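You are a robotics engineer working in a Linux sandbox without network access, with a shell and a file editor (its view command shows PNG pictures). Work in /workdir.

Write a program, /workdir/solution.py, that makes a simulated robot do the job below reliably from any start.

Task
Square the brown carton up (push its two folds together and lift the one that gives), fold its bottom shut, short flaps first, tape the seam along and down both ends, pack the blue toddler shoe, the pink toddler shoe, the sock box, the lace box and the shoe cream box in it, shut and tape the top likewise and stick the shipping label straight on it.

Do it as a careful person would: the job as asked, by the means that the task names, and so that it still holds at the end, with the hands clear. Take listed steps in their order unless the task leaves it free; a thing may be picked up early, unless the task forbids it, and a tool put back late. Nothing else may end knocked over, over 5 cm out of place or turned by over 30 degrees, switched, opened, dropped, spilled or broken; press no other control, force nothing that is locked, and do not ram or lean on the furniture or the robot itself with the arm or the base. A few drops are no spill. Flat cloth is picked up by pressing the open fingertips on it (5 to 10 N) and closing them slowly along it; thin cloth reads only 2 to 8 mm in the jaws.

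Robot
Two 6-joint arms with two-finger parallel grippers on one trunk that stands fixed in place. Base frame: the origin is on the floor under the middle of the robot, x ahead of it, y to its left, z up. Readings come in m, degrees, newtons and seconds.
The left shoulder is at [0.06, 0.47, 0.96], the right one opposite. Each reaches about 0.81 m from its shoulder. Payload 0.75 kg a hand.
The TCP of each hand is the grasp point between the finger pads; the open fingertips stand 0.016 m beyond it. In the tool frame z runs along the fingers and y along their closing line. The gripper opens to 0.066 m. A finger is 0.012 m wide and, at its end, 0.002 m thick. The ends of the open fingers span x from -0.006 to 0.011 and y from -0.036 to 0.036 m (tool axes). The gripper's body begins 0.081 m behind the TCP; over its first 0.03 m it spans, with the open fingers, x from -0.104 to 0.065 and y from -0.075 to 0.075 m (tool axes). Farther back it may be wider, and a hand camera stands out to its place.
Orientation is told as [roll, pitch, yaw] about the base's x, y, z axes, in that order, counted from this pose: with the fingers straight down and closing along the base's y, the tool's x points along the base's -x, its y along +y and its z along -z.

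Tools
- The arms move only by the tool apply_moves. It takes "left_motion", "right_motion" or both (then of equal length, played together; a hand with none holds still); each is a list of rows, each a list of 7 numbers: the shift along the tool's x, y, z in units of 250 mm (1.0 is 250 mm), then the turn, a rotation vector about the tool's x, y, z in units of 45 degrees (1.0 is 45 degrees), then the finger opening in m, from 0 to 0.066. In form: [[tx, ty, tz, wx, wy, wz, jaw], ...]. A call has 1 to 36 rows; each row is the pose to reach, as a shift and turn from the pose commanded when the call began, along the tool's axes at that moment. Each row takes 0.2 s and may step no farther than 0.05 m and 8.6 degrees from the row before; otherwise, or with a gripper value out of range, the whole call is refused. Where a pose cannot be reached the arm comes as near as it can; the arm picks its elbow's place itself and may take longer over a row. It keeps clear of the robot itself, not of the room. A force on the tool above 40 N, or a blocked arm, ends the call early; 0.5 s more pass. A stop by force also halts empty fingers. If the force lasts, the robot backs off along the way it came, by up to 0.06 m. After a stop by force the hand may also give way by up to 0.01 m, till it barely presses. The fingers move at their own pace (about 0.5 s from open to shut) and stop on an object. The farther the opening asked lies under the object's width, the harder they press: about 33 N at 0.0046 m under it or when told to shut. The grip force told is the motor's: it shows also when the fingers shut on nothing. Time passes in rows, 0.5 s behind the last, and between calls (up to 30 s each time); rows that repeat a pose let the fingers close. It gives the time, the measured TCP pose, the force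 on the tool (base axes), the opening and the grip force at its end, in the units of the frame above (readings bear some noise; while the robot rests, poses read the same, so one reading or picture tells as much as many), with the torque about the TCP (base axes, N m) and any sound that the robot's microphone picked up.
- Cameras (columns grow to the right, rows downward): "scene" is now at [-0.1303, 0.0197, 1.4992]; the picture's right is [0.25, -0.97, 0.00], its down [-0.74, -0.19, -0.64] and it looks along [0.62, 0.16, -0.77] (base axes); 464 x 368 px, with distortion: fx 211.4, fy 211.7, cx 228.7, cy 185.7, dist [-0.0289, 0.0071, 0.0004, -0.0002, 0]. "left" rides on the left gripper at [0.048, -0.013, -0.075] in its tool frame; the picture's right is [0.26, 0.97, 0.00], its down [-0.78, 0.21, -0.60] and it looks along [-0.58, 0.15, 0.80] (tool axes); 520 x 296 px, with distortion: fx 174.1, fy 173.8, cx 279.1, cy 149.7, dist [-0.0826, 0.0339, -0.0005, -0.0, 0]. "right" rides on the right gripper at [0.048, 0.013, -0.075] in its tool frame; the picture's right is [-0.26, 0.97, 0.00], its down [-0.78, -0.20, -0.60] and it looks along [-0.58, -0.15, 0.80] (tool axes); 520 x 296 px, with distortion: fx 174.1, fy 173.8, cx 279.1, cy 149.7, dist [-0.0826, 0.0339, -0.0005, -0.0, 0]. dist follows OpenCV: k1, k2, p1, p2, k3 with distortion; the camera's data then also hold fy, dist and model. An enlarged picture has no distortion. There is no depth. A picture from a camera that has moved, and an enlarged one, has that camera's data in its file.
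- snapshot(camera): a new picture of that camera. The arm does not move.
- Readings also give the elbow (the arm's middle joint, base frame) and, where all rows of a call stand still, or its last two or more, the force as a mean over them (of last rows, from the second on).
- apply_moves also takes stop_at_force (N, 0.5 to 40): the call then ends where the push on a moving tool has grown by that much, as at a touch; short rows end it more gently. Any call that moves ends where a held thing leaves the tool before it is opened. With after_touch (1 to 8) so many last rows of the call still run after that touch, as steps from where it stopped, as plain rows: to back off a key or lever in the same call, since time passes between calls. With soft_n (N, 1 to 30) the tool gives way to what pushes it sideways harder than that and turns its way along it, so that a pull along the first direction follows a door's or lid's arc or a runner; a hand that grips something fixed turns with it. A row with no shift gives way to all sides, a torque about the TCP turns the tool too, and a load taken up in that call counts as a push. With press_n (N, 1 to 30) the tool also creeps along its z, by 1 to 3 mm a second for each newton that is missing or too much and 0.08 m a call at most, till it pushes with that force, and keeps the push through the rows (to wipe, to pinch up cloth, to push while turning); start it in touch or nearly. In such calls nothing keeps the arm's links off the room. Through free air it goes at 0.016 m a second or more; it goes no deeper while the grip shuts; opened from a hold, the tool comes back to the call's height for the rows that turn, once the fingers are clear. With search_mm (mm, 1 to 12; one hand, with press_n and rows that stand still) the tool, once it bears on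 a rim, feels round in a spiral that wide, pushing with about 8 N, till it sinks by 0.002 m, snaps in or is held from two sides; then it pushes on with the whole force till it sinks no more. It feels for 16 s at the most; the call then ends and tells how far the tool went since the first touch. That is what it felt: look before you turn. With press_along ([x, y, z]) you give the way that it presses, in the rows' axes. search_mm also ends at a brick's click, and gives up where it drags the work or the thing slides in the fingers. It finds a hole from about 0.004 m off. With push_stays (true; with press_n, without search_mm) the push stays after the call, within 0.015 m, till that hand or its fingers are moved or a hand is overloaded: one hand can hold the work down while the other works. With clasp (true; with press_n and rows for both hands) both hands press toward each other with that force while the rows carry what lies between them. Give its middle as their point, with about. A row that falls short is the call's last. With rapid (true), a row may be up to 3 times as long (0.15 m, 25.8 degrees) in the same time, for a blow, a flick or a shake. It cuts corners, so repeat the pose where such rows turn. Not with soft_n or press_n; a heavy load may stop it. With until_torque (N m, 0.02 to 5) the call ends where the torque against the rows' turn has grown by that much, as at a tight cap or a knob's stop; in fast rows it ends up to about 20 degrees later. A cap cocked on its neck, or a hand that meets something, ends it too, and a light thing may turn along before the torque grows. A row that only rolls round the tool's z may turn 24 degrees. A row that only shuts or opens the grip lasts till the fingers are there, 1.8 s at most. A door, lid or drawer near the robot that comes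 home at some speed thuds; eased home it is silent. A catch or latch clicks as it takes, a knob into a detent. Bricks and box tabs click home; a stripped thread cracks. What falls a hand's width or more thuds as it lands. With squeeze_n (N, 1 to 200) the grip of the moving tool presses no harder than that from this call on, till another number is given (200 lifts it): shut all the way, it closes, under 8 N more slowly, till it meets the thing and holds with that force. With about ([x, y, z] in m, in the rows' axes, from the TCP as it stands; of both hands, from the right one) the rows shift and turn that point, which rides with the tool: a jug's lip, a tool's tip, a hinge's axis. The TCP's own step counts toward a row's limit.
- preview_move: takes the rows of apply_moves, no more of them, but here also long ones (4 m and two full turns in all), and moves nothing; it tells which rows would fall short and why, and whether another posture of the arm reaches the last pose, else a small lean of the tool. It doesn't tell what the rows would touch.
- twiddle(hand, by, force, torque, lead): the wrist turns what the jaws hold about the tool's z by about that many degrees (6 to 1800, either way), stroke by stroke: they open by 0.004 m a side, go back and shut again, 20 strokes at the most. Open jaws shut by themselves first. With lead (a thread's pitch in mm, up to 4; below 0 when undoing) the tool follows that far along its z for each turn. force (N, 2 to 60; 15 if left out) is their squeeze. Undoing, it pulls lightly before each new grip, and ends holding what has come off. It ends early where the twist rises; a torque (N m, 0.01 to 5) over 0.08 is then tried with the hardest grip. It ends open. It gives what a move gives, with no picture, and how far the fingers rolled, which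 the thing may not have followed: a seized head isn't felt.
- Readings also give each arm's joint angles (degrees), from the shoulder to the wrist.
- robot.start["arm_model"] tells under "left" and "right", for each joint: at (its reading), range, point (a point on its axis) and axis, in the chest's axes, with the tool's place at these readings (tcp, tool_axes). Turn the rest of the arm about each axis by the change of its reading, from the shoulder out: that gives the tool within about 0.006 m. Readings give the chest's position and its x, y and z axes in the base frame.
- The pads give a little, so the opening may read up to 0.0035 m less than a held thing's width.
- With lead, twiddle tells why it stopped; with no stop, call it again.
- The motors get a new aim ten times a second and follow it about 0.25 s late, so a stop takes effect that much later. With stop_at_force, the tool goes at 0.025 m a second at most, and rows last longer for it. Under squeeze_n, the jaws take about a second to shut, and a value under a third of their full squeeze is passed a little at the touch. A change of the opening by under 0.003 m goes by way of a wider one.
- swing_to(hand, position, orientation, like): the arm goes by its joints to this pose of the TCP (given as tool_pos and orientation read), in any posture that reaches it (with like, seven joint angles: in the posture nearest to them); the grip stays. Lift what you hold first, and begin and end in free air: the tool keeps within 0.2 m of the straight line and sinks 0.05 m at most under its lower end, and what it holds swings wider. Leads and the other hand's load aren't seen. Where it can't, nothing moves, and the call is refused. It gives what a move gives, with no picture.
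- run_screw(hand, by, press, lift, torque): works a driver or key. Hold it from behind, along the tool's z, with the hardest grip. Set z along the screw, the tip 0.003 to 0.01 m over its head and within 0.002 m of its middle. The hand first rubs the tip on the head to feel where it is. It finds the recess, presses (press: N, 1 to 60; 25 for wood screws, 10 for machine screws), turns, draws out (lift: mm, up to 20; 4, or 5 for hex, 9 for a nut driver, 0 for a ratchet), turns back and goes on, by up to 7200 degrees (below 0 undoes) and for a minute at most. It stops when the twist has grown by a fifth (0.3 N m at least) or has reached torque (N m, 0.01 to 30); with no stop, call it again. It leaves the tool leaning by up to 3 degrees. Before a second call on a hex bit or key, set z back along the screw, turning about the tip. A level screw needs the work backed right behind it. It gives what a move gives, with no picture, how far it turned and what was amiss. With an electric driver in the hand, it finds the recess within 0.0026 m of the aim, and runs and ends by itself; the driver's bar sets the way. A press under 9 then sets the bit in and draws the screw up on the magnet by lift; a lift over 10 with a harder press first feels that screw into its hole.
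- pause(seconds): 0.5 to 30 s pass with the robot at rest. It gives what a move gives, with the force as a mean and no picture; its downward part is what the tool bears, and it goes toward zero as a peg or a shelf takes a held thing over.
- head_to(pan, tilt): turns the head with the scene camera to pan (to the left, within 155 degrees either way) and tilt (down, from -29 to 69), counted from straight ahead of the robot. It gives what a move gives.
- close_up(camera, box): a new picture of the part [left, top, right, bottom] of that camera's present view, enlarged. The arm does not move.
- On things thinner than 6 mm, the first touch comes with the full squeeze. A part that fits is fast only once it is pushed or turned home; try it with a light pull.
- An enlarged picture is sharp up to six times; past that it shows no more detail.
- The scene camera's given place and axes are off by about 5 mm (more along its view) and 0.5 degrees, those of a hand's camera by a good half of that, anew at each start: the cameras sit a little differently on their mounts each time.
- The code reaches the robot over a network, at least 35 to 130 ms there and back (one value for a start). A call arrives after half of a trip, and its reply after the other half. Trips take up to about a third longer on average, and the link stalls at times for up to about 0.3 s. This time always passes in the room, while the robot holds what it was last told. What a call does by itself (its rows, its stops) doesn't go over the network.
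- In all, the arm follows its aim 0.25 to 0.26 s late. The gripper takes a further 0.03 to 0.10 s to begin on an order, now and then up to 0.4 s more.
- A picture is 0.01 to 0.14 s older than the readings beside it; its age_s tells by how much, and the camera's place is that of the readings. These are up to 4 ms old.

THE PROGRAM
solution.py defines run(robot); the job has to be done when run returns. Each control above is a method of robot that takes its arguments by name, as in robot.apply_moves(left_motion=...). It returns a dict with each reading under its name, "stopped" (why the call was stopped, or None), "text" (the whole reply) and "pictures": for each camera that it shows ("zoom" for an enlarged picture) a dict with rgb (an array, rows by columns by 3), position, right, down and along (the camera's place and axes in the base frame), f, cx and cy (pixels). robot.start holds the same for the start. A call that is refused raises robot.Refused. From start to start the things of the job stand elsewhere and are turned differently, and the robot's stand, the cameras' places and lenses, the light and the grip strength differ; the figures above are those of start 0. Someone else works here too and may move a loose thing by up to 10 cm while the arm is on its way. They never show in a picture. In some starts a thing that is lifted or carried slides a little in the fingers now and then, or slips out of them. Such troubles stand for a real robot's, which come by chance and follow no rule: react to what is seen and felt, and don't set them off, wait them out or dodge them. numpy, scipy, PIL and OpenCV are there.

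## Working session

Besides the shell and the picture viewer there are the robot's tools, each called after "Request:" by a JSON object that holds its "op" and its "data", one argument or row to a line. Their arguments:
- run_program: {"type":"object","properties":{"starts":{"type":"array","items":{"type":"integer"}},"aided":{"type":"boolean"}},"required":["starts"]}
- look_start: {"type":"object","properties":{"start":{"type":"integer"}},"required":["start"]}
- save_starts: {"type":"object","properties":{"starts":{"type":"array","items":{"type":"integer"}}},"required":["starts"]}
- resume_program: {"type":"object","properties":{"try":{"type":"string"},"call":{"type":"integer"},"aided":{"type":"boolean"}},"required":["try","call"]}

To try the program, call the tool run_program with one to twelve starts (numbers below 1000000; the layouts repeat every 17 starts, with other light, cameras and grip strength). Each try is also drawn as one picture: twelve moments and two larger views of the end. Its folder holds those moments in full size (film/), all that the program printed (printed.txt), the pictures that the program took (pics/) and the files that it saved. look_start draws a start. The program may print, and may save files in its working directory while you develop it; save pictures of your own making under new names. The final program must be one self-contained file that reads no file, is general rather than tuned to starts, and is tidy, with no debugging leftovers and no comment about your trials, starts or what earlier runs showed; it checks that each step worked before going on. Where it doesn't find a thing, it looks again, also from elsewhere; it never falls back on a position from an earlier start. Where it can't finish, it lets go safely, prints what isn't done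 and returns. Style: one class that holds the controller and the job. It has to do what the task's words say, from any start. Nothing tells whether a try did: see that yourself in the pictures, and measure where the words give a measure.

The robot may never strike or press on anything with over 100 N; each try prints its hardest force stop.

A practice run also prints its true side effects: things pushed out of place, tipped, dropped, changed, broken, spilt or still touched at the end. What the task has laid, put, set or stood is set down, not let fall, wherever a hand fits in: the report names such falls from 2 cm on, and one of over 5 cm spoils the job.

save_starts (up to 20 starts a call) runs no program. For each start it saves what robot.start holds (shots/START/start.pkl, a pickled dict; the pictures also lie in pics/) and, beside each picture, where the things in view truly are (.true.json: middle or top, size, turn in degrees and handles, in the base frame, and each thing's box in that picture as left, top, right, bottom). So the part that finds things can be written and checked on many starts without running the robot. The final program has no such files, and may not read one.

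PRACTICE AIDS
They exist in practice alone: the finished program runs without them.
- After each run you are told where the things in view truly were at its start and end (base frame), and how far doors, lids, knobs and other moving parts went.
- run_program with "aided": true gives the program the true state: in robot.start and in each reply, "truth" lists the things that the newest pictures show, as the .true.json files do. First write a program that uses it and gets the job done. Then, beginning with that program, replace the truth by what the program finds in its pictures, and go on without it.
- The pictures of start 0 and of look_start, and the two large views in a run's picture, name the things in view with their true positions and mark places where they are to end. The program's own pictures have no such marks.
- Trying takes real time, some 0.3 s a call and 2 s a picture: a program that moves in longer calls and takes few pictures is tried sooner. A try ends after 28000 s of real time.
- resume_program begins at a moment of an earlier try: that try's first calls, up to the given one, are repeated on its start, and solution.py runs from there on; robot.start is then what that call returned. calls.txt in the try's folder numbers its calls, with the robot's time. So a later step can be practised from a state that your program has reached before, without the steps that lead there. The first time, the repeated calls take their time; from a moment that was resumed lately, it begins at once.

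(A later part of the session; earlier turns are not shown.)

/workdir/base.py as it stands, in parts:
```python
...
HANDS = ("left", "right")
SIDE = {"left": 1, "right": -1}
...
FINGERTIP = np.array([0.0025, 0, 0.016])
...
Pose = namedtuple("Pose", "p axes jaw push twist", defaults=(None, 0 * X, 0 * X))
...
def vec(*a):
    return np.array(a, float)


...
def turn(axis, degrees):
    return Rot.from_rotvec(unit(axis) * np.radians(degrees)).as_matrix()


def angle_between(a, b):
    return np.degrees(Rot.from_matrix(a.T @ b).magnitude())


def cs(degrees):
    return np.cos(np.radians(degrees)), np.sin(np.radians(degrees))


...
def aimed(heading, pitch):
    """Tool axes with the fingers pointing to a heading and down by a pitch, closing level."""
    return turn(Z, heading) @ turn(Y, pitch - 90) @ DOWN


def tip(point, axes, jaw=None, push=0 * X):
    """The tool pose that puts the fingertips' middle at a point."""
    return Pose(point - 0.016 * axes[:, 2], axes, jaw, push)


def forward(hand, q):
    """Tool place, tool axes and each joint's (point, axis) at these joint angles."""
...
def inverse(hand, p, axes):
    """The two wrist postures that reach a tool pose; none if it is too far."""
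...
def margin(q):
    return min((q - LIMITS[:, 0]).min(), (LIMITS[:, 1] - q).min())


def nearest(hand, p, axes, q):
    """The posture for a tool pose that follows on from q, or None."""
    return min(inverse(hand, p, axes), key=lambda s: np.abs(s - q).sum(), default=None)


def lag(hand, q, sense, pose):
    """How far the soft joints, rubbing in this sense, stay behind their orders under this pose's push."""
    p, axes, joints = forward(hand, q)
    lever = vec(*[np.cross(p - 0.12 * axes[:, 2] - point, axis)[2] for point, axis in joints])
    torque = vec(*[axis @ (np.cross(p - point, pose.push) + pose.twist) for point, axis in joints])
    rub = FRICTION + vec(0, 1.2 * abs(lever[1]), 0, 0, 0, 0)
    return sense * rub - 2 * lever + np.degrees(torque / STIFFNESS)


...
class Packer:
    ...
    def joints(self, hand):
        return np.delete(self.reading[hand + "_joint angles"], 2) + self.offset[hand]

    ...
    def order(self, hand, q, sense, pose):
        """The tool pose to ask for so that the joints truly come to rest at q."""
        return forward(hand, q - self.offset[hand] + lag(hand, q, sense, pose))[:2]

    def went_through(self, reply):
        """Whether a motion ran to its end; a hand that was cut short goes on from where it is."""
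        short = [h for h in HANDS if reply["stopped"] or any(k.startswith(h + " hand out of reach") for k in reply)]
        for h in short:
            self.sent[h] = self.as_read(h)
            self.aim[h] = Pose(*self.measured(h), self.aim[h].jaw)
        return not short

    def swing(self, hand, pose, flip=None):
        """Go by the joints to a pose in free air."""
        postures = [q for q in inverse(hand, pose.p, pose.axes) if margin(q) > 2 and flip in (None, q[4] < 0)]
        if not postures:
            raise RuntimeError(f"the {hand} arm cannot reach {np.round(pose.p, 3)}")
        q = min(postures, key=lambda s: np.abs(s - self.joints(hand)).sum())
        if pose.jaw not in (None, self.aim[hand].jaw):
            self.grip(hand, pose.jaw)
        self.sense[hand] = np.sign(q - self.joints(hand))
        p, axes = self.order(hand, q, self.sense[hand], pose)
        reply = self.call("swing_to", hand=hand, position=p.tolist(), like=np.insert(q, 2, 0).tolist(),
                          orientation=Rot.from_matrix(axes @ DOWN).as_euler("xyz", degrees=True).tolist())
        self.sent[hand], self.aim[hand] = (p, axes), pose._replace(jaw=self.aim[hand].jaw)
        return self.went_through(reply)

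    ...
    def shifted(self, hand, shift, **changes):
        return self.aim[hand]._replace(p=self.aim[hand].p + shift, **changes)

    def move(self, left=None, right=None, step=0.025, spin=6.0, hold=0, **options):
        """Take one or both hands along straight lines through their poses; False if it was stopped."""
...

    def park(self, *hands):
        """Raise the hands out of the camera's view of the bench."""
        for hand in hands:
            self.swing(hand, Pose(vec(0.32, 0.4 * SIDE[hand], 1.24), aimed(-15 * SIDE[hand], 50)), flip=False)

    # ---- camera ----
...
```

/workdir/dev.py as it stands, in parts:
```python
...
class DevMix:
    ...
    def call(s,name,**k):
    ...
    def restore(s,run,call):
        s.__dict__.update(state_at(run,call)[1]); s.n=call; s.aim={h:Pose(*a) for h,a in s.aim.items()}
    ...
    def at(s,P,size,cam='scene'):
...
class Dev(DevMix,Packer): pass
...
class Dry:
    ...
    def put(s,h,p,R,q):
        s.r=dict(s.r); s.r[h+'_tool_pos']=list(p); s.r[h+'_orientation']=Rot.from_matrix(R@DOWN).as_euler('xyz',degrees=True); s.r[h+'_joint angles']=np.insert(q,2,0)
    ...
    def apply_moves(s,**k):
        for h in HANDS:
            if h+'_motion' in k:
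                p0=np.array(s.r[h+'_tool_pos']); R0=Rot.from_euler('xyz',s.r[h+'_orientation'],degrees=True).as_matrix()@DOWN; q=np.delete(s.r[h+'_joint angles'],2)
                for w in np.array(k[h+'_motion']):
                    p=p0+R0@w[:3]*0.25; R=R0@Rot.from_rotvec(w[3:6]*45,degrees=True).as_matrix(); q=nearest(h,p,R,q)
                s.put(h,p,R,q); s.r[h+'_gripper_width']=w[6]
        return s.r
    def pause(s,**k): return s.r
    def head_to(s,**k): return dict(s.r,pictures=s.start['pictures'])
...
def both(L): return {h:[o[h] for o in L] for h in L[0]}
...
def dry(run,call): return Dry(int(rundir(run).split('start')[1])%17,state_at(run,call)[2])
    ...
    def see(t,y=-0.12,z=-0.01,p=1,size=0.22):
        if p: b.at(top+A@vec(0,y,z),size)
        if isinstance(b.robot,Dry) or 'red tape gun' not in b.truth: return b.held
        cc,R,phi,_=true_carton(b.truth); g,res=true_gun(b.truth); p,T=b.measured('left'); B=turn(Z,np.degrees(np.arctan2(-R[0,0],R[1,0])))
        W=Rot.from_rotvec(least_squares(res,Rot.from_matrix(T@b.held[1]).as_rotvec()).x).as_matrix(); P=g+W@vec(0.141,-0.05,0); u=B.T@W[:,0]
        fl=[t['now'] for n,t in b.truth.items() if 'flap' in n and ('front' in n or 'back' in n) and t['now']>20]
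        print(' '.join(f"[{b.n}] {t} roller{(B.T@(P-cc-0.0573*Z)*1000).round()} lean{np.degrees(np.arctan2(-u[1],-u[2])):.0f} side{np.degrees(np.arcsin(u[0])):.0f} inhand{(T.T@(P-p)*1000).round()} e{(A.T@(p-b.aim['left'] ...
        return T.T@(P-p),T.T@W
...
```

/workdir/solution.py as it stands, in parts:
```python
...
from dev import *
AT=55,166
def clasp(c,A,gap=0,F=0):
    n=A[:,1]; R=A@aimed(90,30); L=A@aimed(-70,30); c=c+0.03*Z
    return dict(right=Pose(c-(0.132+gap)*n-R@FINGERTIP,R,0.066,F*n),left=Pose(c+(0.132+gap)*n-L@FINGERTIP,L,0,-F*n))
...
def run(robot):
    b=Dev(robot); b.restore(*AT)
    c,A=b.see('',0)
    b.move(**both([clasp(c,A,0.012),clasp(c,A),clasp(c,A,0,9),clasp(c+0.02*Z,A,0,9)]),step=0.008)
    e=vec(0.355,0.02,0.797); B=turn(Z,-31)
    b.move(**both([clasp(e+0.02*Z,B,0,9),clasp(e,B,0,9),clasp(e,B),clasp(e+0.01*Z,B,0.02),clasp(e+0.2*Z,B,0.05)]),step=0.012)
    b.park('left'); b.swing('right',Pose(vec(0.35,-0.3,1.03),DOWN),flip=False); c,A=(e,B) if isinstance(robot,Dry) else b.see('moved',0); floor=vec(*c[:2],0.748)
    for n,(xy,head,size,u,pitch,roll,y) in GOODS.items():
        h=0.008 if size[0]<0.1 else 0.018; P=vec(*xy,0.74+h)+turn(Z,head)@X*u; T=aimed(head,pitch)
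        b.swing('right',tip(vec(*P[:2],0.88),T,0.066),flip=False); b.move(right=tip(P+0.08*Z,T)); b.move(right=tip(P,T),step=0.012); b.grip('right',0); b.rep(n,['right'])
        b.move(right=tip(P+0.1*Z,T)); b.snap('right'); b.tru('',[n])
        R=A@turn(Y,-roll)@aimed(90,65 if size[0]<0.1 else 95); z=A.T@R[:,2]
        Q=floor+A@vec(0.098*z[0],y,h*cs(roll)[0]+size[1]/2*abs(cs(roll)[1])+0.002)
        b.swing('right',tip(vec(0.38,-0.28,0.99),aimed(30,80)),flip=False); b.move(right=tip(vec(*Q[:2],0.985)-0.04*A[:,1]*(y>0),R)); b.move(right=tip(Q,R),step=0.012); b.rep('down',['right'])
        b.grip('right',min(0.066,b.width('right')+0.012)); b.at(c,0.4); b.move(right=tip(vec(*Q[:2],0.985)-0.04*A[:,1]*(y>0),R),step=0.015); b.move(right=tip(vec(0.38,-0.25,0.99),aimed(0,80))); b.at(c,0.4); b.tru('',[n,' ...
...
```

View /workdir/start0/pics/000_scene.png

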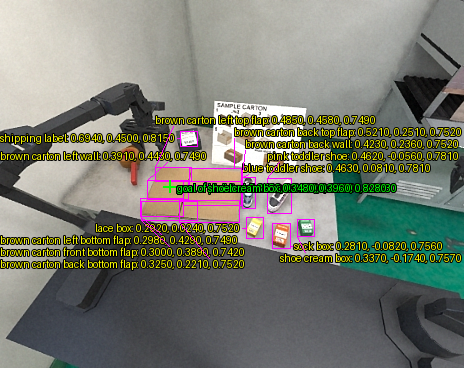

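View /workdir/pics/lay.png

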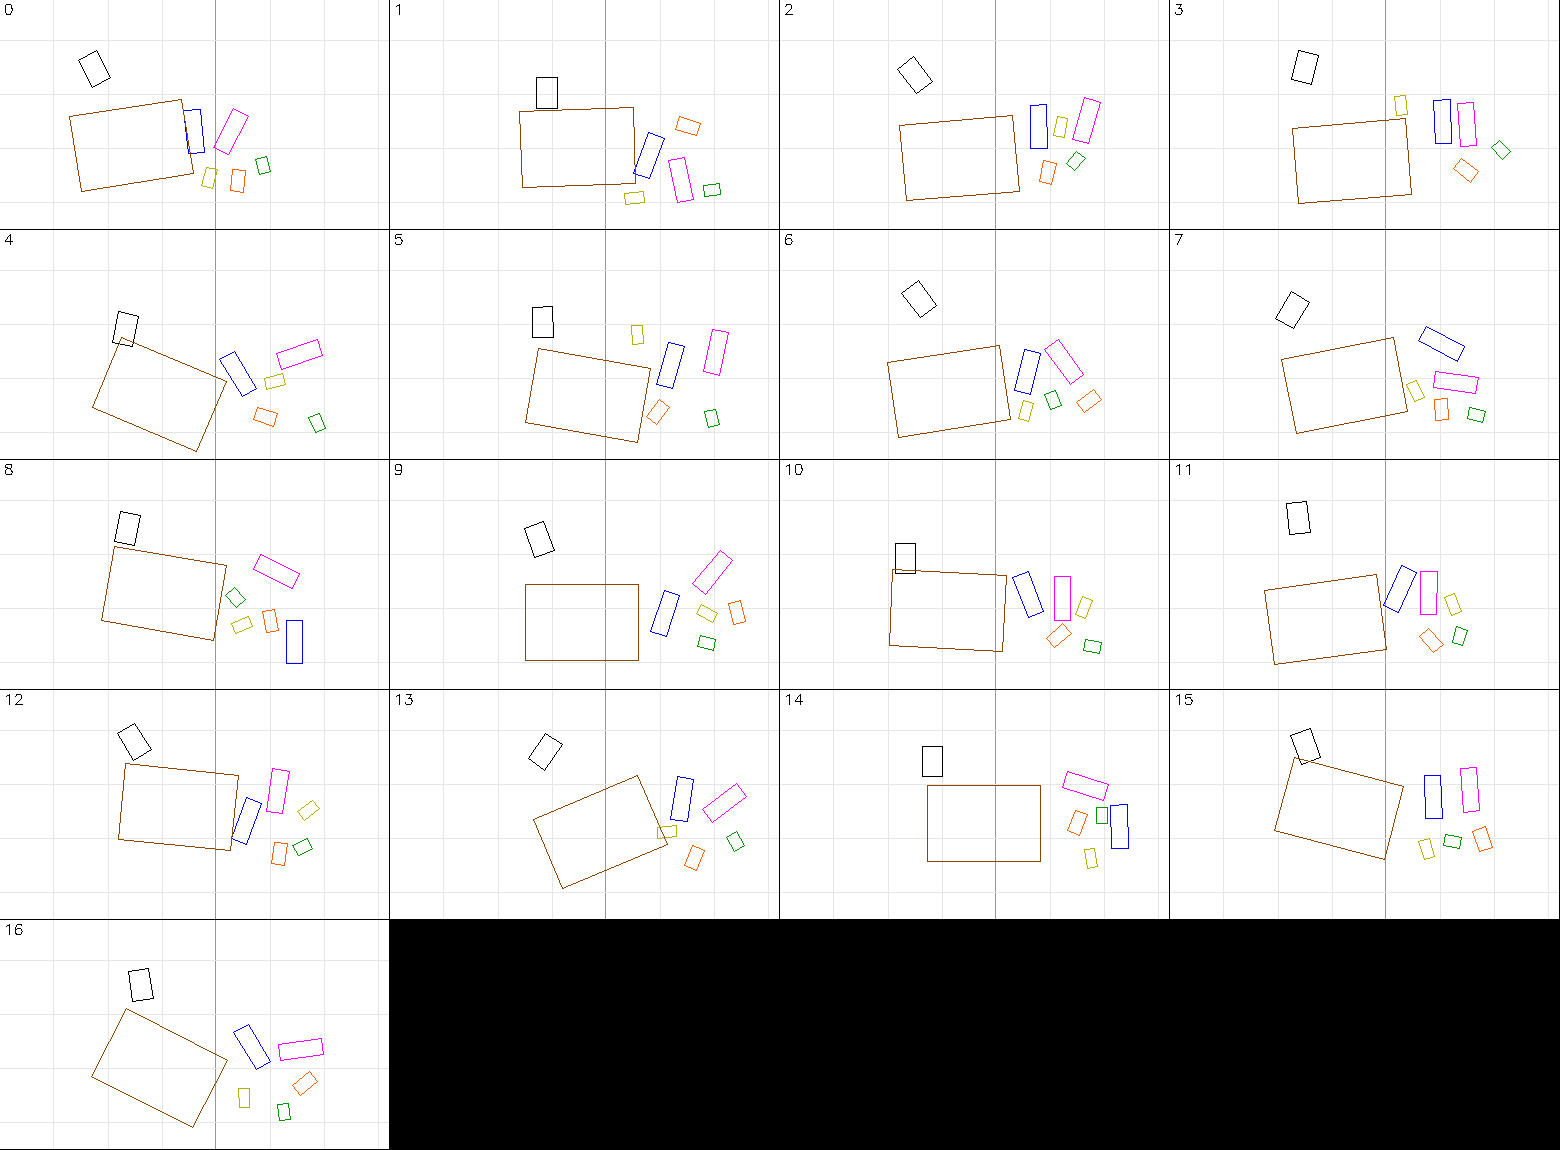

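```bash
cd /workdir && tail -12 runs/055_start14/calls.txt && tail -12 runs/055_start14/printed.txt | cut -c1-250 && python3 - <<'E'
import re
s=open('/workdir/solution.py').read()
s=s.replace("AT=55,166","AT=55,164")
s=s.replace("""    b.move(**both([clasp(c,A,0.012),clasp(c,A),clasp(c,A,0,9),clasp(c+0.02*Z,A,0,9)]),step=0.008)
""","""    b.move(**{h:b.shifted(h,0.02*Z) for h in HANDS},step=0.008)
""")
s=s.replace("; c=c+0.03*Z","")
s=s.replace("clasp(e+0.01*Z,B,0.02),clasp(e+0.2*Z,B,0.05)","clasp(e+0.03*Z,B,0.01),clasp(e+0.2*Z,B,0.05)")
open('/workdir/solution.py','w').write(s)
E
python3 solution.py 2>&1 | grep -v '^\[' | tail -20
```

```text
156 264.0 s apply_moves
157 266.1 s apply_moves
158 268.5 s apply_moves
159 270.9 s apply_moves
160 271.0 s close_up
161 273.6 s apply_moves
162 276.0 s apply_moves
163 276.1 s close_up
164 279.6 s apply_moves
165 279.7 s close_up
166 281.6 s apply_moves
167 281.7 s close_up
[ 77.  22. 121.  37. -58.  68.]
[160] l[0.471 0.224 0.986] e[-1 -2 -4] F[ 7 5 -3] w0.0 r[0.28 0.013 0.979] e[ 4 -2 -3] F[-4 -3 -2] w0.0659
[160] 45 c[0.384 0.119 0.969] yaw-45 ax[ 0.61 -0.6   0.52] bbf=90 bw=92 fbf=90 lw=88 rbf=90 rw=88
[ 77.  21. 121.  38. -58.  22.]
[162] l[0.471 0.224 0.986] e[-1 -2 -4] F[ 7 4 -2] w0.0 r[0.277 0.016 0.982] e[ 3 0 -1] F[-4 -6 -3] w0.0659
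[162] 0 c[0.383 0.121 0.963] yaw-47 ax[ 0.42 -0.51  0.75] bbf=90 bw=92 fbf=90 lw=88 rbf=90 rw=88
[ 77.  21. 120.  39. -58. -23.]
[164] l[0.471 0.224 0.807] e[-1 -3 -1] F[2 5 2] w0.0 r[0.274 0.018 0.806] e[-1 2 -1] F[-6 -6 3] w0.0659
[164] down c[0.384 0.116 0.798] yaw-46 ax[0.01 0.   1.  ] bbf=90 fbf=90 lbf=90 lw=88 rbf=90 rw=88
!! 165 right hand out of re row 6 (row 6: the arm would meet the robot's body; short by 0.004 m and 0.0 degrees)
[166] l[0.485 0.242 0.815] e[ -22 -20 -193] F[-6 1 2] w0.0 r[0.263 0.004 0.811] e[0 0 0] F[ 1 4 -2] w0.0659
[166] off c[0.384 0.116 0.797] yaw-46 ax[-0.  0.  1.] bbf=90 bw=92 lbf=90 lw=88 rbf=90 rw=88
  swing l [ 15 -34  93   0  80   0]
  swing r [ 30  -4 100   0  83  30]
  swing r [  18   14  107    6   82 -167]
  swing r [ 30  -3 105   0  68   0]
  swing r [ 12  10 111  -4  43  13]
  swing r [ 30  -3 105   0  68   0]
  swing r [ 31  12 108 -21  48  66]
  swing r [ 30  -3 105   0  68   0]
  swing r [  1  11 107   0  65   0]
  swing r [ 30  -3 105   0  68   0]
  swing r [ 13  42  56   8  75 119]
  swing r [ 30  -3 105   0  68   0]
```

Request:
{"op": "resume_program", "data": {
  "try": "055_start14",
  "call": 164,
  "aided": true
}}

```text
start 14: the program ran to its end; ended at 428 s after 80 calls; force stops 1, the hardest at 53 N; side effects: none; picture: runs/057_start14/film.png
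truly, at the start (base frame, m): blue toddler shoe middle [0.444, -0.457, 0.781], turned 1.0 degrees; brown carton inside top [0.405, 0.13, 0.828], turned -90.0 degrees; pink toddler shoe middle [0.594, -0.331, 0.781], turned -108.0 degrees; sock box middle [0.459, -0.301, 0.756], turned 68.0 degrees; lace box middle [0.327, -0.352, 0.752], turned -81.0 degrees; shoe cream box middle [0.485, -0.392, 0.757], turned -89.0 degrees; shipping label middle [0.685, 0.235, 0.815], turned -90.0 degrees; brown carton back bottom flap middle [0.356, -0.04, 0.752], turned to 0.0 degrees (shut 90.0, open 0.0); brown carton front bottom flap middle [0.356, 0.13, 0.742], turned to 0.0 degrees (shut 90.0, open 0.0); brown carton right wall middle [0.455, -0.08, 0.745], turned to 2.0 degrees (shut 90.0, open 0.0); brown carton right bottom flap middle [0.36, -0.08, 0.745], turned to -0.0 degrees (shut 90.0, open 0.0); brown carton left bottom flap middle [0.36, 0.17, 0.749], turned to 0.0 degrees (shut 90.0, open 0.0); brown carton back wall middle [0.455, -0.04, 0.752], turned to 178.0 degrees (shut 90.0, open 0.0); brown carton left wall middle [0.455, 0.17, 0.749], turned to 2.0 degrees (shut 90.0, open 0.0); brown carton back top flap middle [0.554, -0.04, 0.752], turned to 0.0 degrees (shut 90.0, open 0.0); brown carton front top flap middle [0.554, 0.13, 0.742], turned to 0.0 degrees (shut 90.0, open 0.0)
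truly, at the end (base frame, m): brown carton middle [0.439, -0.027, 0.797], turned -123.0 degrees; blue toddler shoe middle [0.382, -0.046, 0.788], turned 54.0 degrees; pink toddler shoe middle [0.304, 0.001, 0.788], turned 59.0 degrees; sock box middle [0.401, 0.059, 0.771], turned -120.0 degrees; lace box middle [0.456, 0.059, 0.759], turned 147.0 degrees; shipping label middle [0.685, 0.235, 0.815], turned -90.0 degrees; brown carton right top flap middle [0.295, -0.09, 0.892], turned to -1.5 degrees (shut 90.0, open 0.0); brown carton front top flap middle [0.438, -0.026, 0.896], turned to 0.6 degrees (shut 90.0, open 0.0); brown carton right wall middle [0.295, -0.088, 0.797], turned to 87.8 degrees (shut 90.0, open 0.0); brown carton right bottom flap middle [0.317, -0.051, 0.745], turned to 89.7 degrees (shut 90.0, open 0.0); brown carton back top flap middle [0.289, 0.063, 0.896], turned to -0.1 degrees (shut 90.0, open 0.0); brown carton front bottom flap middle [0.402, -0.003, 0.742], turned to 90.0 degrees (shut 90.0, open 0.0); brown carton back wall middle [0.289, 0.062, 0.797], turned to 92.2 degrees (shut 90.0, open 0.0); brown carton left top flap middle [0.433, 0.124, 0.892], turned to 0.3 degrees (shut 90.0, open 0.0); brown carton left bottom flap middle [0.411, 0.087, 0.745], turned to 89.7 degrees (shut 90.0, open 0.0); brown carton left wall middle [0.433, 0.124, 0.797], turned to 87.8 degrees (shut 90.0, open 0.0)
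truly, parts that move: brown carton back bottom flap turns from 90 (shut) to 0 (open) degrees: 0 at the start, 0 to 90.3 on the way, 90.1 at the end; brown carton front bottom flap turns from 90 (shut) to 0 (open) degrees: 0 at the start, 0 to 90.1 on the way, 90 at the end; brown carton right wall turns from 90 (shut) to 0 (open) degrees: 2 at the start, 2 to 87.8 on the way, 87.8 at the end; brown carton right bottom flap turns from 90 (shut) to 0 (open) degrees: -0 at the start, -0 to 90 on the way, 89.7 at the end; brown carton left bottom flap turns from 90 (shut) to 0 (open) degrees: 0 at the start, 0 to 89.9 on the way, 89.7 at the end; brown carton back wall turns from 90 (shut) to 0 (open) degrees: 178 at the start, 92.2 to 178 on the way, 92.2 at the end; brown carton left wall turns from 90 (shut) to 0 (open) degrees: 2 at the start, 2 to 87.8 on the way, 87.8 at the end; brown carton back top flap turns from 90 (shut) to 0 (open) degrees: 0 at the start, -0.2 to 0 on the way, -0.1 at the end
[164] l[0.471 0.224 0.807] e[-1 -3 -1] F[1 5 2] w0.0 r[0.274 0.018 0.806] e[-1 2 -1] F[-6 -7 3] w0.0659
[164]  c[0.384 0.116 0.798] yaw-46 ax[0.01 0.01 1.  ] bbf=90 bw=92 fbf=90 lw=88 rbf=90 rw=88
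[168] l[0.319 0.398 1.24 ] e[-1 -2 0] F[ 2 -1 3] w0.0 r[ 0.35 -0.299 1.03 ] e[0 1 0] F[-3 -2 -4] w0.0659
[168] moved c[0.362 0.015 0.797] yaw-34 ax[-0. -0.  1.] bbf=90 bw=92 fbf=90 rw=88
[172] lace box r[ 0.342 -0.353 0.76 ] e[-2 -2 -2] F[-3 -1 1] w0.0382
[174]  bbf=90 bw=92 fbf=90 rw=88 box[0.328, -0.359, 0.851] y-87 t0
[177] down r[0.426 0.049 0.777] e[-1 -2 -2] F[-3 -6 2] w0.0382
[183]  bw=92 fbf=90 lbf=90 rbf=90 rw=88 box[0.453, 0.055, 0.759] y145 t0
STOP 188 stopped in row 1 (right hand): the force on the tool passed its limit at 53 N (the reading
[188] shoe cream box r[ 0.474 -0.395 0.781] e[0 0 0] F[-2 2 5] w0.0546
[190]  fbf=90 rbf=90 rw=88 box[0.486, -0.402, 0.841] y-93 t0
[193] down r[0.369 0.095 0.794] e[ 0 6 14] F[-6 -9 13] w0.0412
[198]  bw=92 fbf=90 lbf=90 rbf=90 rw=88 box[0.375, 0.102, 0.764] y-29 t0
[203] sock box r[ 0.445 -0.298 0.762] e[-1 -2 -1] F[0 0 2] w0.0462
[205]  bw=92 fbf=90 lbf=90 rbf=90 rw=88 box[0.457, -0.305, 0.853] y67 t2
[208] down r[0.402 0.079 0.8 ] e[ 5 11 28] F[ -5 -10 20] w0.046
!! 209 right hand out of re row 1 (row 1: the arm can't take that pose from this posture; short by 0.0 m and 3.0 degrees)
[213]  bw=92 fbf=90 lbf=90 rbf=90 rw=88 box[0.408, 0.072, 0.779] y146 t48
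[218] blue toddler shoe r[ 0.424 -0.459 0.772] e[-2 -2 -2] F[0 0 5] w0.0514
[220]  rw=88 shoe[0.446, -0.462, 0.88] y1 t0
[223] down r[ 0.357 -0.046 0.792] e[-1 1 0] F[ 0 -1 5] w0.0514
[228]  bw=92 fbf=90 lbf=90 rbf=90 rtf=-2 rw=88 shoe[0.384, -0.042, 0.788] y51 t0
[233] pink toddler shoe r[ 0.6 -0.317 0.78 ] e[ 1 -2 6] F[-7 -2 12] w0.0437
[235]  fbf=90 rbf=90 rtf=-2 rw=88 shoe[0.601, -0.334, 0.868] y-107 t1
[238] down r[ 0.304 -0.011 0.795] e[-2 2 4] F[ 0 -2 7] w0.0435
[243]  bw=92 fbf=90 lbf=90 rbf=90 rtf=-2 rw=88 shoe[0.304, 0.001, 0.788] y59 t0
```

```bash
cd /workdir && cp solution.py exp57.py && python3 mont.py 57 4 390 'g:pics/*zoom.png'
```

```text
/workdir/runs/057_start14 10 (936, 1560, 3)
```

View /workdir/pics/a.png

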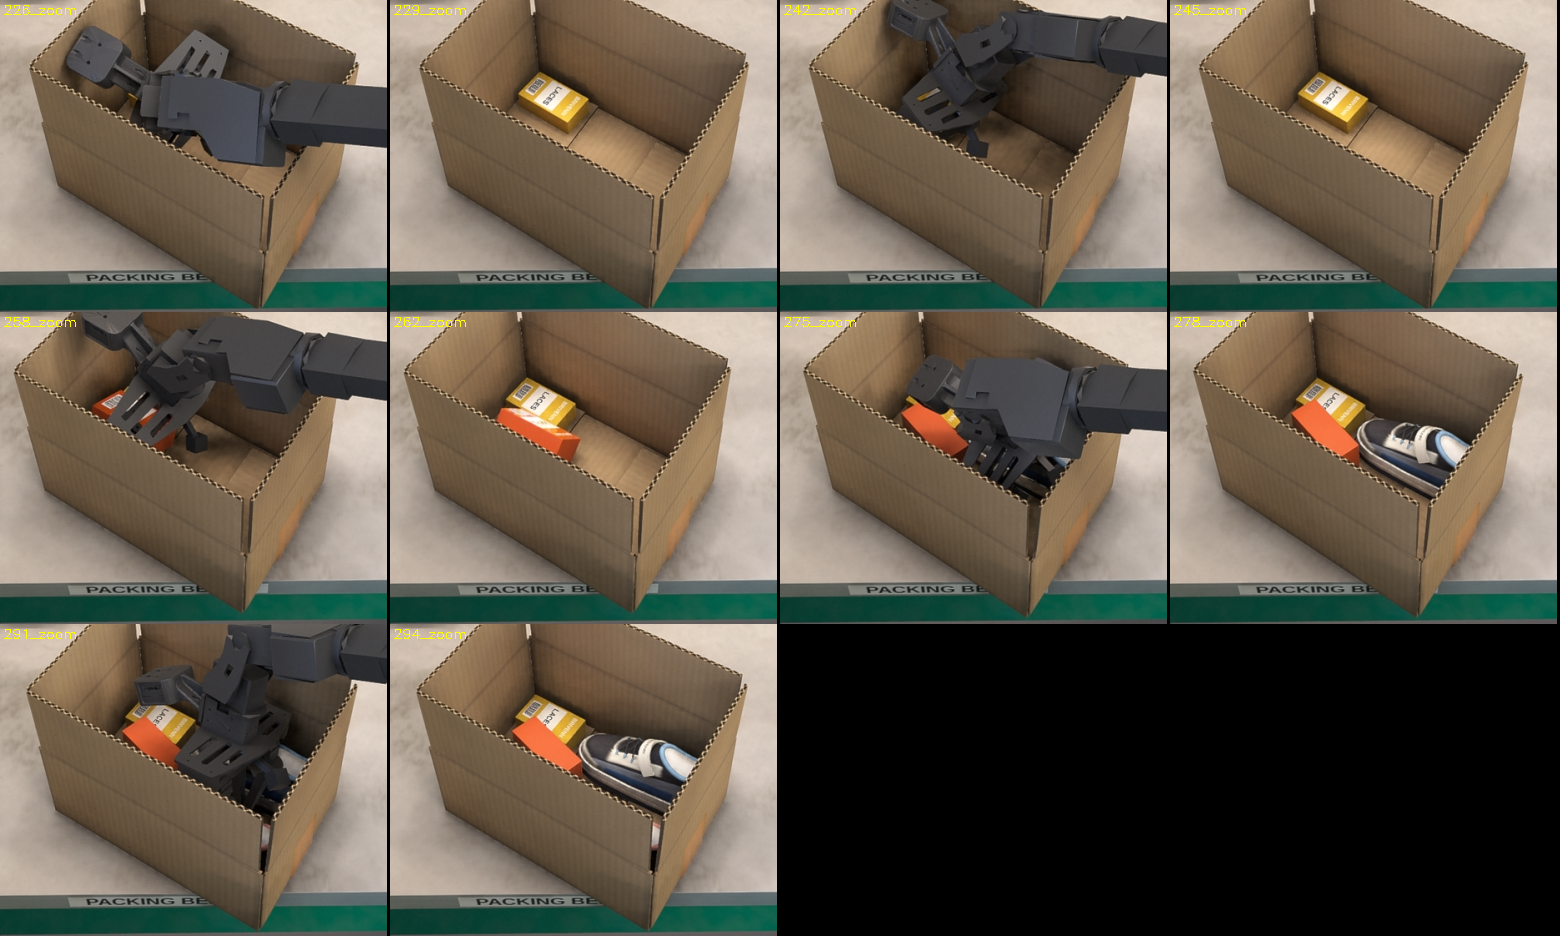

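```bash
cd /workdir && cat > solution.py <<'E'
import sys
sys.path.insert(0,'/workdir')
from dev import *
AT=57,243
def clasp(c,A,gap=0,F=0):
    n=A[:,1]; R=A@aimed(90,35); L=A@aimed(-70,35)
    return dict(right=Pose(c-(0.132+gap)*n-R@FINGERTIP,R,0.066,F*n),left=Pose(c+(0.132+gap)*n-L@FINGERTIP,L,0,-F*n))
def run(robot):
    b=Dev(robot); b.restore(*AT); D=isinstance(robot,Dry)
    c,A=(vec(0.362,0.015,0.797),turn(Z,-34)) if D else b.see('',0)
    o=clasp(c+0.2*Z,A,0.04)
    for h in HANDS: b.swing(h,o[h],flip=h=='right')
    b.move(**clasp(c,A,0.02)); b.move(**both([clasp(c,A),clasp(c,A,0,9)]),step=0.008)
    e=vec(0.375,0.125,0.797); B=turn(Z,-45)
    b.move(**both([clasp(e,B,0,9),clasp(e,B),clasp(e+0.03*Z,B,0.01),clasp(e+0.2*Z,B,0.04)]),step=0.012)
    c,A=(e,B) if D else b.see('moved',0); H=c+0.052*Z
    L=A@aimed(0,80); R=A@aimed(90,45)
    def short(a,r,F=0):
        o={}
        for h,g in SIDE.items():
            o[h]=tip(H+A@vec(-0.005*(g>0),g*(0.127-r*cs(a)[1]+0.004*cs(a)[0]),r*cs(a)[0]+0.004*cs(a)[1]),(R,L)[g>0],0,-F*A@vec(0,g*cs(a)[0],cs(a)[1]))
        return o
    o=short(-25,0.07)
    for h in HANDS: b.swing(h,o[h]._replace(p=o[h].p+0.05*Z),flip=False)
    b.move(**o); b.move(**both([short(*x) for x in ((0,0.06),(30,0.06,2),(60,0.06,3),(93,0.055,4))]),step=0.008); b.see('down')
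    w=lambda y,z,j:tip(H+A@vec(-0.005,y-j/2-0.003,z),L,j)
    b.move(left=[w(0.056,-0.022,0),w(0.035,-0.027,0)],step=0.005); b.see('off edge')
    b.move(left=[w(0.035,-0.027,j) for j in np.linspace(0,0.064,9)]); b.see('wedge')
    lg=lambda a,r,F=0,up=0:tip(H+A@vec(0.087-r*cs(a)[1]+0.005*cs(a)[0],-0.06,0.0035+r*cs(a)[0]+0.006*cs(a)[1]+up),A@aimed(140,40),0,F*A@vec(-cs(a)[0],0,-cs(a)[1]))
    b.move(right=[tip(H+A@vec(0,-0.16,0.06),R),tip(H+A@vec(0.1,-0.17,0.07),A@aimed(120,40)),lg(-25,0.07)]); b.see('round')
    b.move(right=[lg(a,0.06,F) for a,F in ((0,0),(25,2),(52,3))],step=0.008); b.see('half')
    b.move(left=[w(0.02,-0.027,0.034),w(0.02,0.12,0.034)],step=0.012); b.see('out')
    b.move(right=[lg(70,0.06,4),lg(90,0.06,6)],step=0.008); b.see('shut')
if __name__=='__main__': run(dry(*AT))
E
python3 solution.py 2>&1 | grep -v '^\[' | grep -v 'no truth' | tail -20
```

```text
  swing l [  17   23   83   56   77 -101]
  swing r [  61  -18  136  148   -8 -146]
Traceback (most recent call last):
  File "/workdir/solution.py", line 34, in <module>
    if __name__=='__main__': run(dry(*AT))
                             ~~~^^^^^^^^^^
  File "/workdir/solution.py", line 13, in run
    b.move(**clasp(c,A,0.02)); b.move(**both([clasp(c,A),clasp(c,A,0,9)]),step=0.008)
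    ~~~~~~^^^^^^^^^^^^^^^^^^^
  File "/workdir/base.py", line 219, in move
    orders = {h: self.orders(h, rows[h][1:] + rows[h][-1:] * hold) for h in ways}
                 ~~~~~~~~~~~^^^^^^^^^^^^^^^^^^^^^^^^^^^^^^^^^^^^^^
  File "/workdir/base.py", line 239, in orders
    raise RuntimeError(f"the {hand} arm cannot follow its way at {np.round(pose.p, 3)} {np.round(before)} {q}")
RuntimeError: the right arm cannot follow its way at [ 0.262 -0.134  0.964] [  61.  -16.  139.  114.   -5. -111.] [ 61.225 -12.326 140.983  50.419  -5.554 -47.285]
```

```bash
cd /workdir && python3 - <<'E'
s=open('/workdir/solution.py').read()
s=s.replace("R=A@aimed(90,35); L=A@aimed(-70,35)","R=A@aimed(90,52); L=A@aimed(-70,45); c=c+0.015*Z").replace("flip=h=='right'","flip=False")
open('/workdir/solution.py','w').write(s)
E
python3 solution.py 2>&1 | grep -v '^\[' | grep -v 'no truth' | tail -20
```

```text
  swing l [ 20  22  77  45  78 -91]
  swing r [ 60 -15 120  -4  36   7]
Traceback (most recent call last):
  File "/workdir/solution.py", line 34, in <module>
    if __name__=='__main__': run(dry(*AT))
                             ~~~^^^^^^^^^^
  File "/workdir/solution.py", line 13, in run
    b.move(**clasp(c,A,0.02)); b.move(**both([clasp(c,A),clasp(c,A,0,9)]),step=0.008)
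    ~~~~~~^^^^^^^^^^^^^^^^^^^
  File "/workdir/base.py", line 219, in move
    orders = {h: self.orders(h, rows[h][1:] + rows[h][-1:] * hold) for h in ways}
                 ~~~~~~~~~~~^^^^^^^^^^^^^^^^^^^^^^^^^^^^^^^^^^^^^^
  File "/workdir/base.py", line 239, in orders
    raise RuntimeError(f"the {hand} arm cannot follow its way at {np.round(pose.p, 3)} {np.round(before)} {q}")
RuntimeError: the right arm cannot follow its way at [ 0.271 -0.119  0.848] [ 60.   5. 134. -37.   4.  41.] [  60.171    9.207  134.102 -115.683    2.848  119.   ]
```

```bash
cd /workdir && python3 - <<'E'
s=open('/workdir/solution.py').read()
a=s.index("def clasp"); b=s.index("def run")
s=s[:a]+'''def pinch(c,A,up,jaw):
    return {h:tip(c+A@vec(0,g*0.131,0.105+up),A@turn(X,-g*8)@DOWN,jaw) for h,g in SIDE.items()}
'''+s[b:]
a=s.index("    o=clasp("); b=s.index("    c,A=(e,B)")
s=s[:a]+'''    o=pinch(c,A,0.06,0.05)
    for h in HANDS: b.swing(h,o[h],flip=False)
    b.move(**pinch(c,A,0,0.05)); b.move(**pinch(c,A,0,0))
    e=vec(0.37,0.12,0.797); B=turn(Z,-45)
    b.move(**pinch(e,B,0,0),step=0.012); b.move(**pinch(e,B,0,0.04)); b.move(**pinch(e,B,0.045,0.04))
'''+s[b:]
open('/workdir/solution.py','w').write(s)
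E
python3 solution.py 2>&1 | grep -v '^\[' | grep -v 'no truth' | tail -20 | grep -v '^  File\|^    '
```

```text
  swing l [39 31 60  7 87  5]
  swing r [58 11 91  0 69 93]
  swing l [ 27  17  82   3  70 -18]
  swing r [ 76   9 106 -44  31  63]
Traceback (most recent call last):
RuntimeError: the right arm cannot follow its way at [ 0.295 -0.056  0.926] [ 63.   8. 121. -33.   4.  35.] [  58.326    7.037  122.545 -113.75    -5.657  109.622]
```

```bash
cd /workdir && python3 - <<'E'
s=open('/workdir/base.py').read()
a=s.index("    def swing(self"); b=s.index("    def park(self")
s=s[:a]+'''    def posture(self, hand):
        """The joint angles that the hand is aimed at."""
        q = nearest(hand, *self.aim[hand][:2], self.joints(hand))
        return self.joints(hand) if q is None else q

    def swing(self, flip=(), **poses):
        """Take hands by their joints to poses in free air; those named in flip end with the wrist bent up."""
        ways = {}
        for h, pose in poses.items():
            q = reaching(h, pose, h in flip)
            if q is None:
                raise RuntimeError(f"the {h} arm cannot reach {np.round(pose.p, 3)}")
            ways[h] = [(self.aim[h], self.posture(h)), (between(self.aim[h], pose, 1), q)]
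        return self.play(ways)

    def move(self, left=None, right=None, step=0.025, spin=6.0, hold=0, **options):
        """Take one or both hands along straight lines through their poses; False if it was stopped."""
        corners = {h: w if isinstance(w, list) else [w] for h, w in zip(HANDS, (left, right)) if w is not None}
        ways = {h: [(self.aim[h], self.posture(h))] for h in corners}
        for i in range(max(map(len, corners.values()))):
            legs = {h: (ways[h][-1][0], w[min(i, len(w) - 1)]) for h, w in corners.items()}
            count = max(max(np.linalg.norm(b.p - a.p) / step, angle_between(a.axes, b.axes) / spin,
                            np.linalg.norm(b.push - a.push) / 3) for a, b in legs.values())
            for h, (a, b) in legs.items():
                for t in np.linspace(0, 1, int(count) + 2)[1:]:
                    pose = between(a, b, t)
                    q = nearest(h, pose.p, pose.axes, ways[h][-1][1])
                    if q is None or margin(q) < 3:
                        raise RuntimeError(f"the {h} arm cannot follow its way at {np.round(pose.p, 3)} {q}")
                    ways[h].append((pose, q))
        return self.play({h: way + way[-1:] * hold for h, way in ways.items()}, **options)

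    def play(self, ways, **options):
        """Run through lists of (pose, joint angles) together, in rows that are short enough."""
        orders, sense = {h: [] for h in ways}, dict(self.sense)
        for i in range(1, len(next(iter(ways.values())))):
            count = max(rows_needed(h, way[i - 1][1], way[i][1]) for h, way in ways.items())
            for h, way in ways.items():
                (a, qa), (b, qb) = way[i - 1:i + 1]
                for t in np.arange(1, count + 1) / count:
                    pose, sense[h] = between(a, b, t), np.clip(sense[h] + (qb - qa) / count / 0.15, -1, 1)
                    orders[h].append((pose, self.order(h, qa + t * (qb - qa), sense[h], pose), sense[h]))
        for first in range(0, max(map(len, orders.values())), 36):
            motions = {}
            for h in ways:
                p0, axes0 = self.sent[h]
                motions[h + "_motion"] = [
                    np.r_[axes0.T @ (p - p0) / 0.25, Rot.from_matrix(axes0.T @ axes).as_rotvec(degrees=True) / 45,
                          pose.jaw].tolist() for pose, (p, axes), _ in orders[h][first:first + 36]]
            reply = self.call("apply_moves", **motions, **options)
            for h in ways:
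                self.aim[h], self.sent[h], self.sense[h] = orders[h][first:first + 36][-1]
            if not self.went_through(reply):
                return False
        return True

    def grip(self, hand, jaw, **options):
        return self.move(**{hand: self.aim[hand]._replace(jaw=jaw)}, **options)

    def shifted(self, hand, shift, **changes):
        return self.aim[hand]._replace(p=self.aim[hand].p + shift, **changes)

'''+s[b:]
s=s.replace('''        for hand in hands:
            self.swing(hand, Pose(vec(0.32, 0.4 * SIDE[hand], 1.24), aimed(-15 * SIDE[hand], 50)), flip=False)
''','''        self.swing(**{h: Pose(vec(0.32, 0.4 * SIDE[h], 1.24), aimed(-15 * SIDE[h], 50)) for h in hands})
''')
s=s.replace('''def lag(hand''','''def reaching(hand, pose, flip=False):
    """The posture for a pose with the wrist bent down or, flipped, up; None if there is none."""
    postures = inverse(hand, pose.p, pose.axes)
    return postures[flip] if postures and margin(postures[flip]) > 3 else None


def rows_needed(hand, start, end):
    """How many rows an even turn of the joints from one posture to another takes."""
    pieces = 1 + int(np.abs(end - start).max() / 15)
    tools = [forward(hand, q) for q in np.linspace(start, end, pieces + 1)]
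    return int(np.ceil(pieces * max(max(1, np.linalg.norm(b[0] - a[0]) / 0.036, angle_between(a[1], b[1]) / 7)
                                    for a, b in zip(tools, tools[1:]))))


def between(a, b, t):
    """The pose a share t of the straight way from a to b."""
    return Pose(a.p + t * (b.p - a.p), a.axes @ (Rot.from_matrix(a.axes.T @ b.axes) ** t).as_matrix(),
                a.jaw if b.jaw is None else b.jaw, a.push + t * (b.push - a.push), a.twist + t * (b.twist - a.twist))


def lag(hand''')
open('/workdir/base.py','w').write(s)
s=open('/workdir/solution.py').read()
s=s.replace("    for h in HANDS: b.swing(h,o[h],flip=False)","    b.swing(**o)").replace("    for h in HANDS: b.swing(h,o[h]._replace(p=o[h].p+0.05*Z),flip=False)","    b.swing(**{h:o[h]._replace(p=o[h].p+0.06*Z) for h in o})")
open('/workdir/solution.py','w').write(s)
s=open('/workdir/dev.py').read()
s=s.replace("""                s.put(h,p,R,q); s.r[h+'_gripper_width']=w[6]
""","""                s.put(h,p,R,q); s.r[h+'_gripper_width']=w[6]
                if os.environ.get('Q'): print('  q',h[0],q.astype(int))
""")
open('/workdir/dev.py','w').write(s)
E
cat > d.sh <<'E'
#!/bin/bash
cd /workdir; python3 solution.py 2>&1 | grep -v '^\[' | grep -v 'no truth' | grep -v '^    ' | tail -${1:-20}
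E
chmod +x d.sh; Q=1 ./d.sh 30
```

```text
  q l [41 31 59  4 84  5]
  q r [58 11 90  0 68 92]
  q l [41 32 68  4 73  3]
  q r [58 15 98  0 57 92]
  q l [41 32 68  4 73  3]
  q r [58 15 98  0 57 92]
  q l [ 30  27  76   4  73 -18]
  q r [ 67  34  65  -2  71 113]
  q l [ 30  27  76   4  73 -18]
  q r [ 67  34  65  -2  71 113]
  q l [ 30  25  69   4  81 -16]
  q r [ 67  32  59  -2  78 111]
  q l [ 29  16  80   0  68 -18]
  q r [ 76   8 105 -41  31  59]
  q l [ 29  20  88   0  58 -18]
  q r [ 76  14 110 -56  24  76]
  q l [41 22 98 -2 46 -6]
  q r [ 70  33  92 -55  19  72]
  q l [ 46  24 100  -3  41   0]
  q l [50 24 99 -4 41  4]
  q r [ 38  31  85  58  49 -91]
  q r [ 49  33  88  62  38 -90]
  q l [50 12 85 -4 66  3]
  q r [ 50  37  89  67  35 -96]
```

Request:
{"op": "resume_program", "data": {
  "try": "057_start14",
  "call": 243,
  "aided": true
}}

```text
start 14: the program ran to its end; ended at 466 s after 24 calls; force stops 1, the hardest at 53 N; side effects: pk carton is still touched; picture: runs/058_start14/film.png
truly, at the start (base frame, m): blue toddler shoe middle [0.444, -0.457, 0.781], turned 1.0 degrees; brown carton inside top [0.405, 0.13, 0.828], turned -90.0 degrees; pink toddler shoe middle [0.594, -0.331, 0.781], turned -108.0 degrees; sock box middle [0.459, -0.301, 0.756], turned 68.0 degrees; lace box middle [0.327, -0.352, 0.752], turned -81.0 degrees; shoe cream box middle [0.485, -0.392, 0.757], turned -89.0 degrees; shipping label middle [0.685, 0.235, 0.815], turned -90.0 degrees; brown carton back bottom flap middle [0.356, -0.04, 0.752], turned to 0.0 degrees (shut 90.0, open 0.0); brown carton front bottom flap middle [0.356, 0.13, 0.742], turned to 0.0 degrees (shut 90.0, open 0.0); brown carton right wall middle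 [0.455, -0.08, 0.745], turned to 2.0 degrees (shut 90.0, open 0.0); brown carton right bottom flap middle [0.36, -0.08, 0.745], turned to -0.0 degrees (shut 90.0, open 0.0); brown carton left bottom flap middle [0.36, 0.17, 0.749], turned to 0.0 degrees (shut 90.0, open 0.0); brown carton back wall middle [0.455, -0.04, 0.752], turned to 178.0 degrees (shut 90.0, open 0.0); brown carton left wall middle [0.455, 0.17, 0.749], turned to 2.0 degrees (shut 90.0, open 0.0); brown carton back top flap middle [0.554, -0.04, 0.752], turned to 0.0 degrees (shut 90.0, open 0.0); brown carton front top flap middle [0.554, 0.13, 0.742], turned to 0.0 degrees (shut 90.0, open 0.0)
truly, at the end (base frame, m): brown carton middle [0.39, 0.079, 0.797], turned -151.0 degrees; pink toddler shoe middle [0.284, 0.168, 0.788], turned 30.0 degrees; sock box middle [0.411, 0.178, 0.771], turned -148.0 degrees; lace box middle [0.446, 0.146, 0.759], turned 120.0 degrees; shoe cream box middle [0.391, 0.221, 0.764], turned -58.0 degrees; shipping label middle [0.685, 0.235, 0.815], turned -90.0 degrees; brown carton front top flap middle [0.39, 0.08, 0.896], turned to 1.2 degrees (shut 90.0, open 0.0); brown carton right top flap middle [0.265, 0.11, 0.873], turned to 56.8 degrees (shut 90.0, open 0.0); brown carton right wall middle [0.234, 0.092, 0.797], turned to 87.8 degrees (shut 90.0, open 0.0); brown carton front bottom flap middle [0.369, 0.117, 0.742], turned to 90.0 degrees (shut 90.0, open 0.0); brown carton back top flap middle [0.3, 0.228, 0.896], turned to -0.1 degrees (shut 90.0, open 0.0); brown carton left top flap middle [0.419, 0.193, 0.853], turned to 84.8 degrees (shut 90.0, open 0.0); brown carton right bottom flap middle [0.271, 0.114, 0.745], turned to 89.7 degrees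 (shut 90.0, open 0.0); brown carton back bottom flap middle [0.321, 0.19, 0.742], turned to 90.0 degrees (shut 90.0, open 0.0); brown carton left bottom flap middle [0.419, 0.193, 0.745], turned to 89.7 degrees (shut 90.0, open 0.0); brown carton back wall middle [0.3, 0.228, 0.797], turned to 92.2 degrees (shut 90.0, open 0.0)
truly, parts that move: brown carton back bottom flap turns from 90 (shut) to 0 (open) degrees: 0 at the start, 0 to 90.1 on the way, 90 at the end; brown carton front bottom flap turns from 90 (shut) to 0 (open) degrees: 0 at the start, 0 to 90 on the way, 90 at the end; brown carton right wall turns from 90 (shut) to 0 (open) degrees: 2 at the start, 2 to 87.8 on the way, 87.8 at the end; brown carton right bottom flap turns from 90 (shut) to 0 (open) degrees: -0 at the start, -0 to 89.9 on the way, 89.7 at the end; brown carton left bottom flap turns from 90 (shut) to 0 (open) degrees: 0 at the start, 0 to 89.9 on the way, 89.7 at the end; brown carton back wall turns from 90 (shut) to 0 (open) degrees: 178 at the start, 92.2 to 178 on the way, 92.2 at the end; brown carton left wall turns from 90 (shut) to 0 (open) degrees: 2 at the start, 2 to 87.8 on the way, 87.8 at the end; brown carton back top flap turns from 90 (shut) to 0 (open) degrees: 0 at the start, -0.2 to 0 on the way, -0.1 at the end
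[243] l[0.318 0.399 1.238] e[ 0 -1 0] F[0 0 0] w0.0 r[ 0.378 -0.25 1.005] e[1 0 0] F[4 3 1] w0.0554
[243]  c[0.364 0.018 0.797] yaw-33 ax[-0. -0.  1.] bw=92 fbf=90 lbf=90 rbf=90 rtf=-2 rw=88
[249] l[0.467 0.214 0.967] e[ 3 -1 4] F[ 0 -1 -3] w0.0401 r[0.272 0.028 0.959] e[-4 2 -4] F[ 0 0 -2] w0.0399
[249] moved c[0.368 0.124 0.797] yaw-45 ax[ 0. -0.  1.] bbf=90 bw=92 lbf=90 ltf=-1 lw=88 rbf=90 rtf=-1 rw=88
[254] l[0.417 0.174 0.873] e[ 4 -6 7] F[-1 -2 5] w0.0 r[0.31 0.066 0.861] e[ 0 1 -1] F[-1 -4 4] w0.0
[254] down c[0.368 0.124 0.797] yaw-45 ax[0. 0. 1.] bw=92 lbf=90 ltf=85 lw=88 rbf=90 rtf=97 rw=88
[256] l[0.395 0.151 0.848] e[ 9 0 10] F[1 1 4] w0.0 r[0.31 0.067 0.862] e[1 2 0] F[ 0 -2 4] w0.0
[256] off edge c[0.368 0.124 0.797] yaw-45 ax[0. 0. 1.] bw=92 lbf=90 ltf=105 lw=88 rbf=90 rtf=98 rw=88
[258] l[0.37 0.127 0.845] e[ 8 -2 7] F[-1 3 3] w0.0638 r[0.31 0.067 0.861] e[ 1 2 -1] F[ 0 -2 3] w0.0
[258] wedge c[0.369 0.124 0.797] yaw-45 ax[0. 0. 1.] bbf=90 bw=92 fbf=90 ltf=106 rbf=90 rtf=98 rw=88
[260] l[0.369 0.127 0.846] e[ 7 -2 8] F[-1 3 2] w0.0634 r[ 0.411 -0.02 0.923] e[-1 -3 -1] F[-3 -4 0] w0.0
[260] round c[0.368 0.124 0.797] yaw-45 ax[-0. -0.  1.] bbf=90 bw=92 fbf=90 lbf=90 ltf=105 lw=88 rtf=77
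[262] l[0.368 0.126 0.846] e[ 5 -3 8] F[-1 2 3] w0.0636 r[0.364 0.034 0.901] e[ 7 -5 -4] F[ 1 -4 4] w0.0
[262] half c[0.355 0.139 0.797] yaw-55 ax[-0. -0.  1.] bbf=90 bw=92 fbf=90 ftf=6 lbf=90 ltf=106 lw=88 rtf=57
[264] l[0.366 0.125 0.988] e[ 4 -4 3] F[-1 1 -2] w0.0336 r[0.353 0.04 0.898] e[-4 1 -7] F[ 1 -1 2] w0.0
[264] out c[0.348 0.147 0.797] yaw-59 ax[0. 0. 1.] bbf=90 bw=92 fbf=90 ftf=3 ltf=87 rbf=90 rtf=57 rw=88
[266] l[0.366 0.125 0.99 ] e[ 4 -4 5] F[ 1 -1 -2] w0.0336 r[0.346 0.045 0.863] e[ 1 -5 -7] F[ 0 -2 5] w0.0
[266] shut c[0.345 0.154 0.797] yaw-61 ax[-0. -0.  1.] bbf=90 fbf=90 ftf=1 lbf=90 ltf=85 rbf=90 rtf=57 rw=88
```

```bash
cd /workdir && python3 mont.py - 4 390 'g:pics/*zoom.png'
```

```text
/workdir/runs/058_start14 7 (624, 1560, 3)
```

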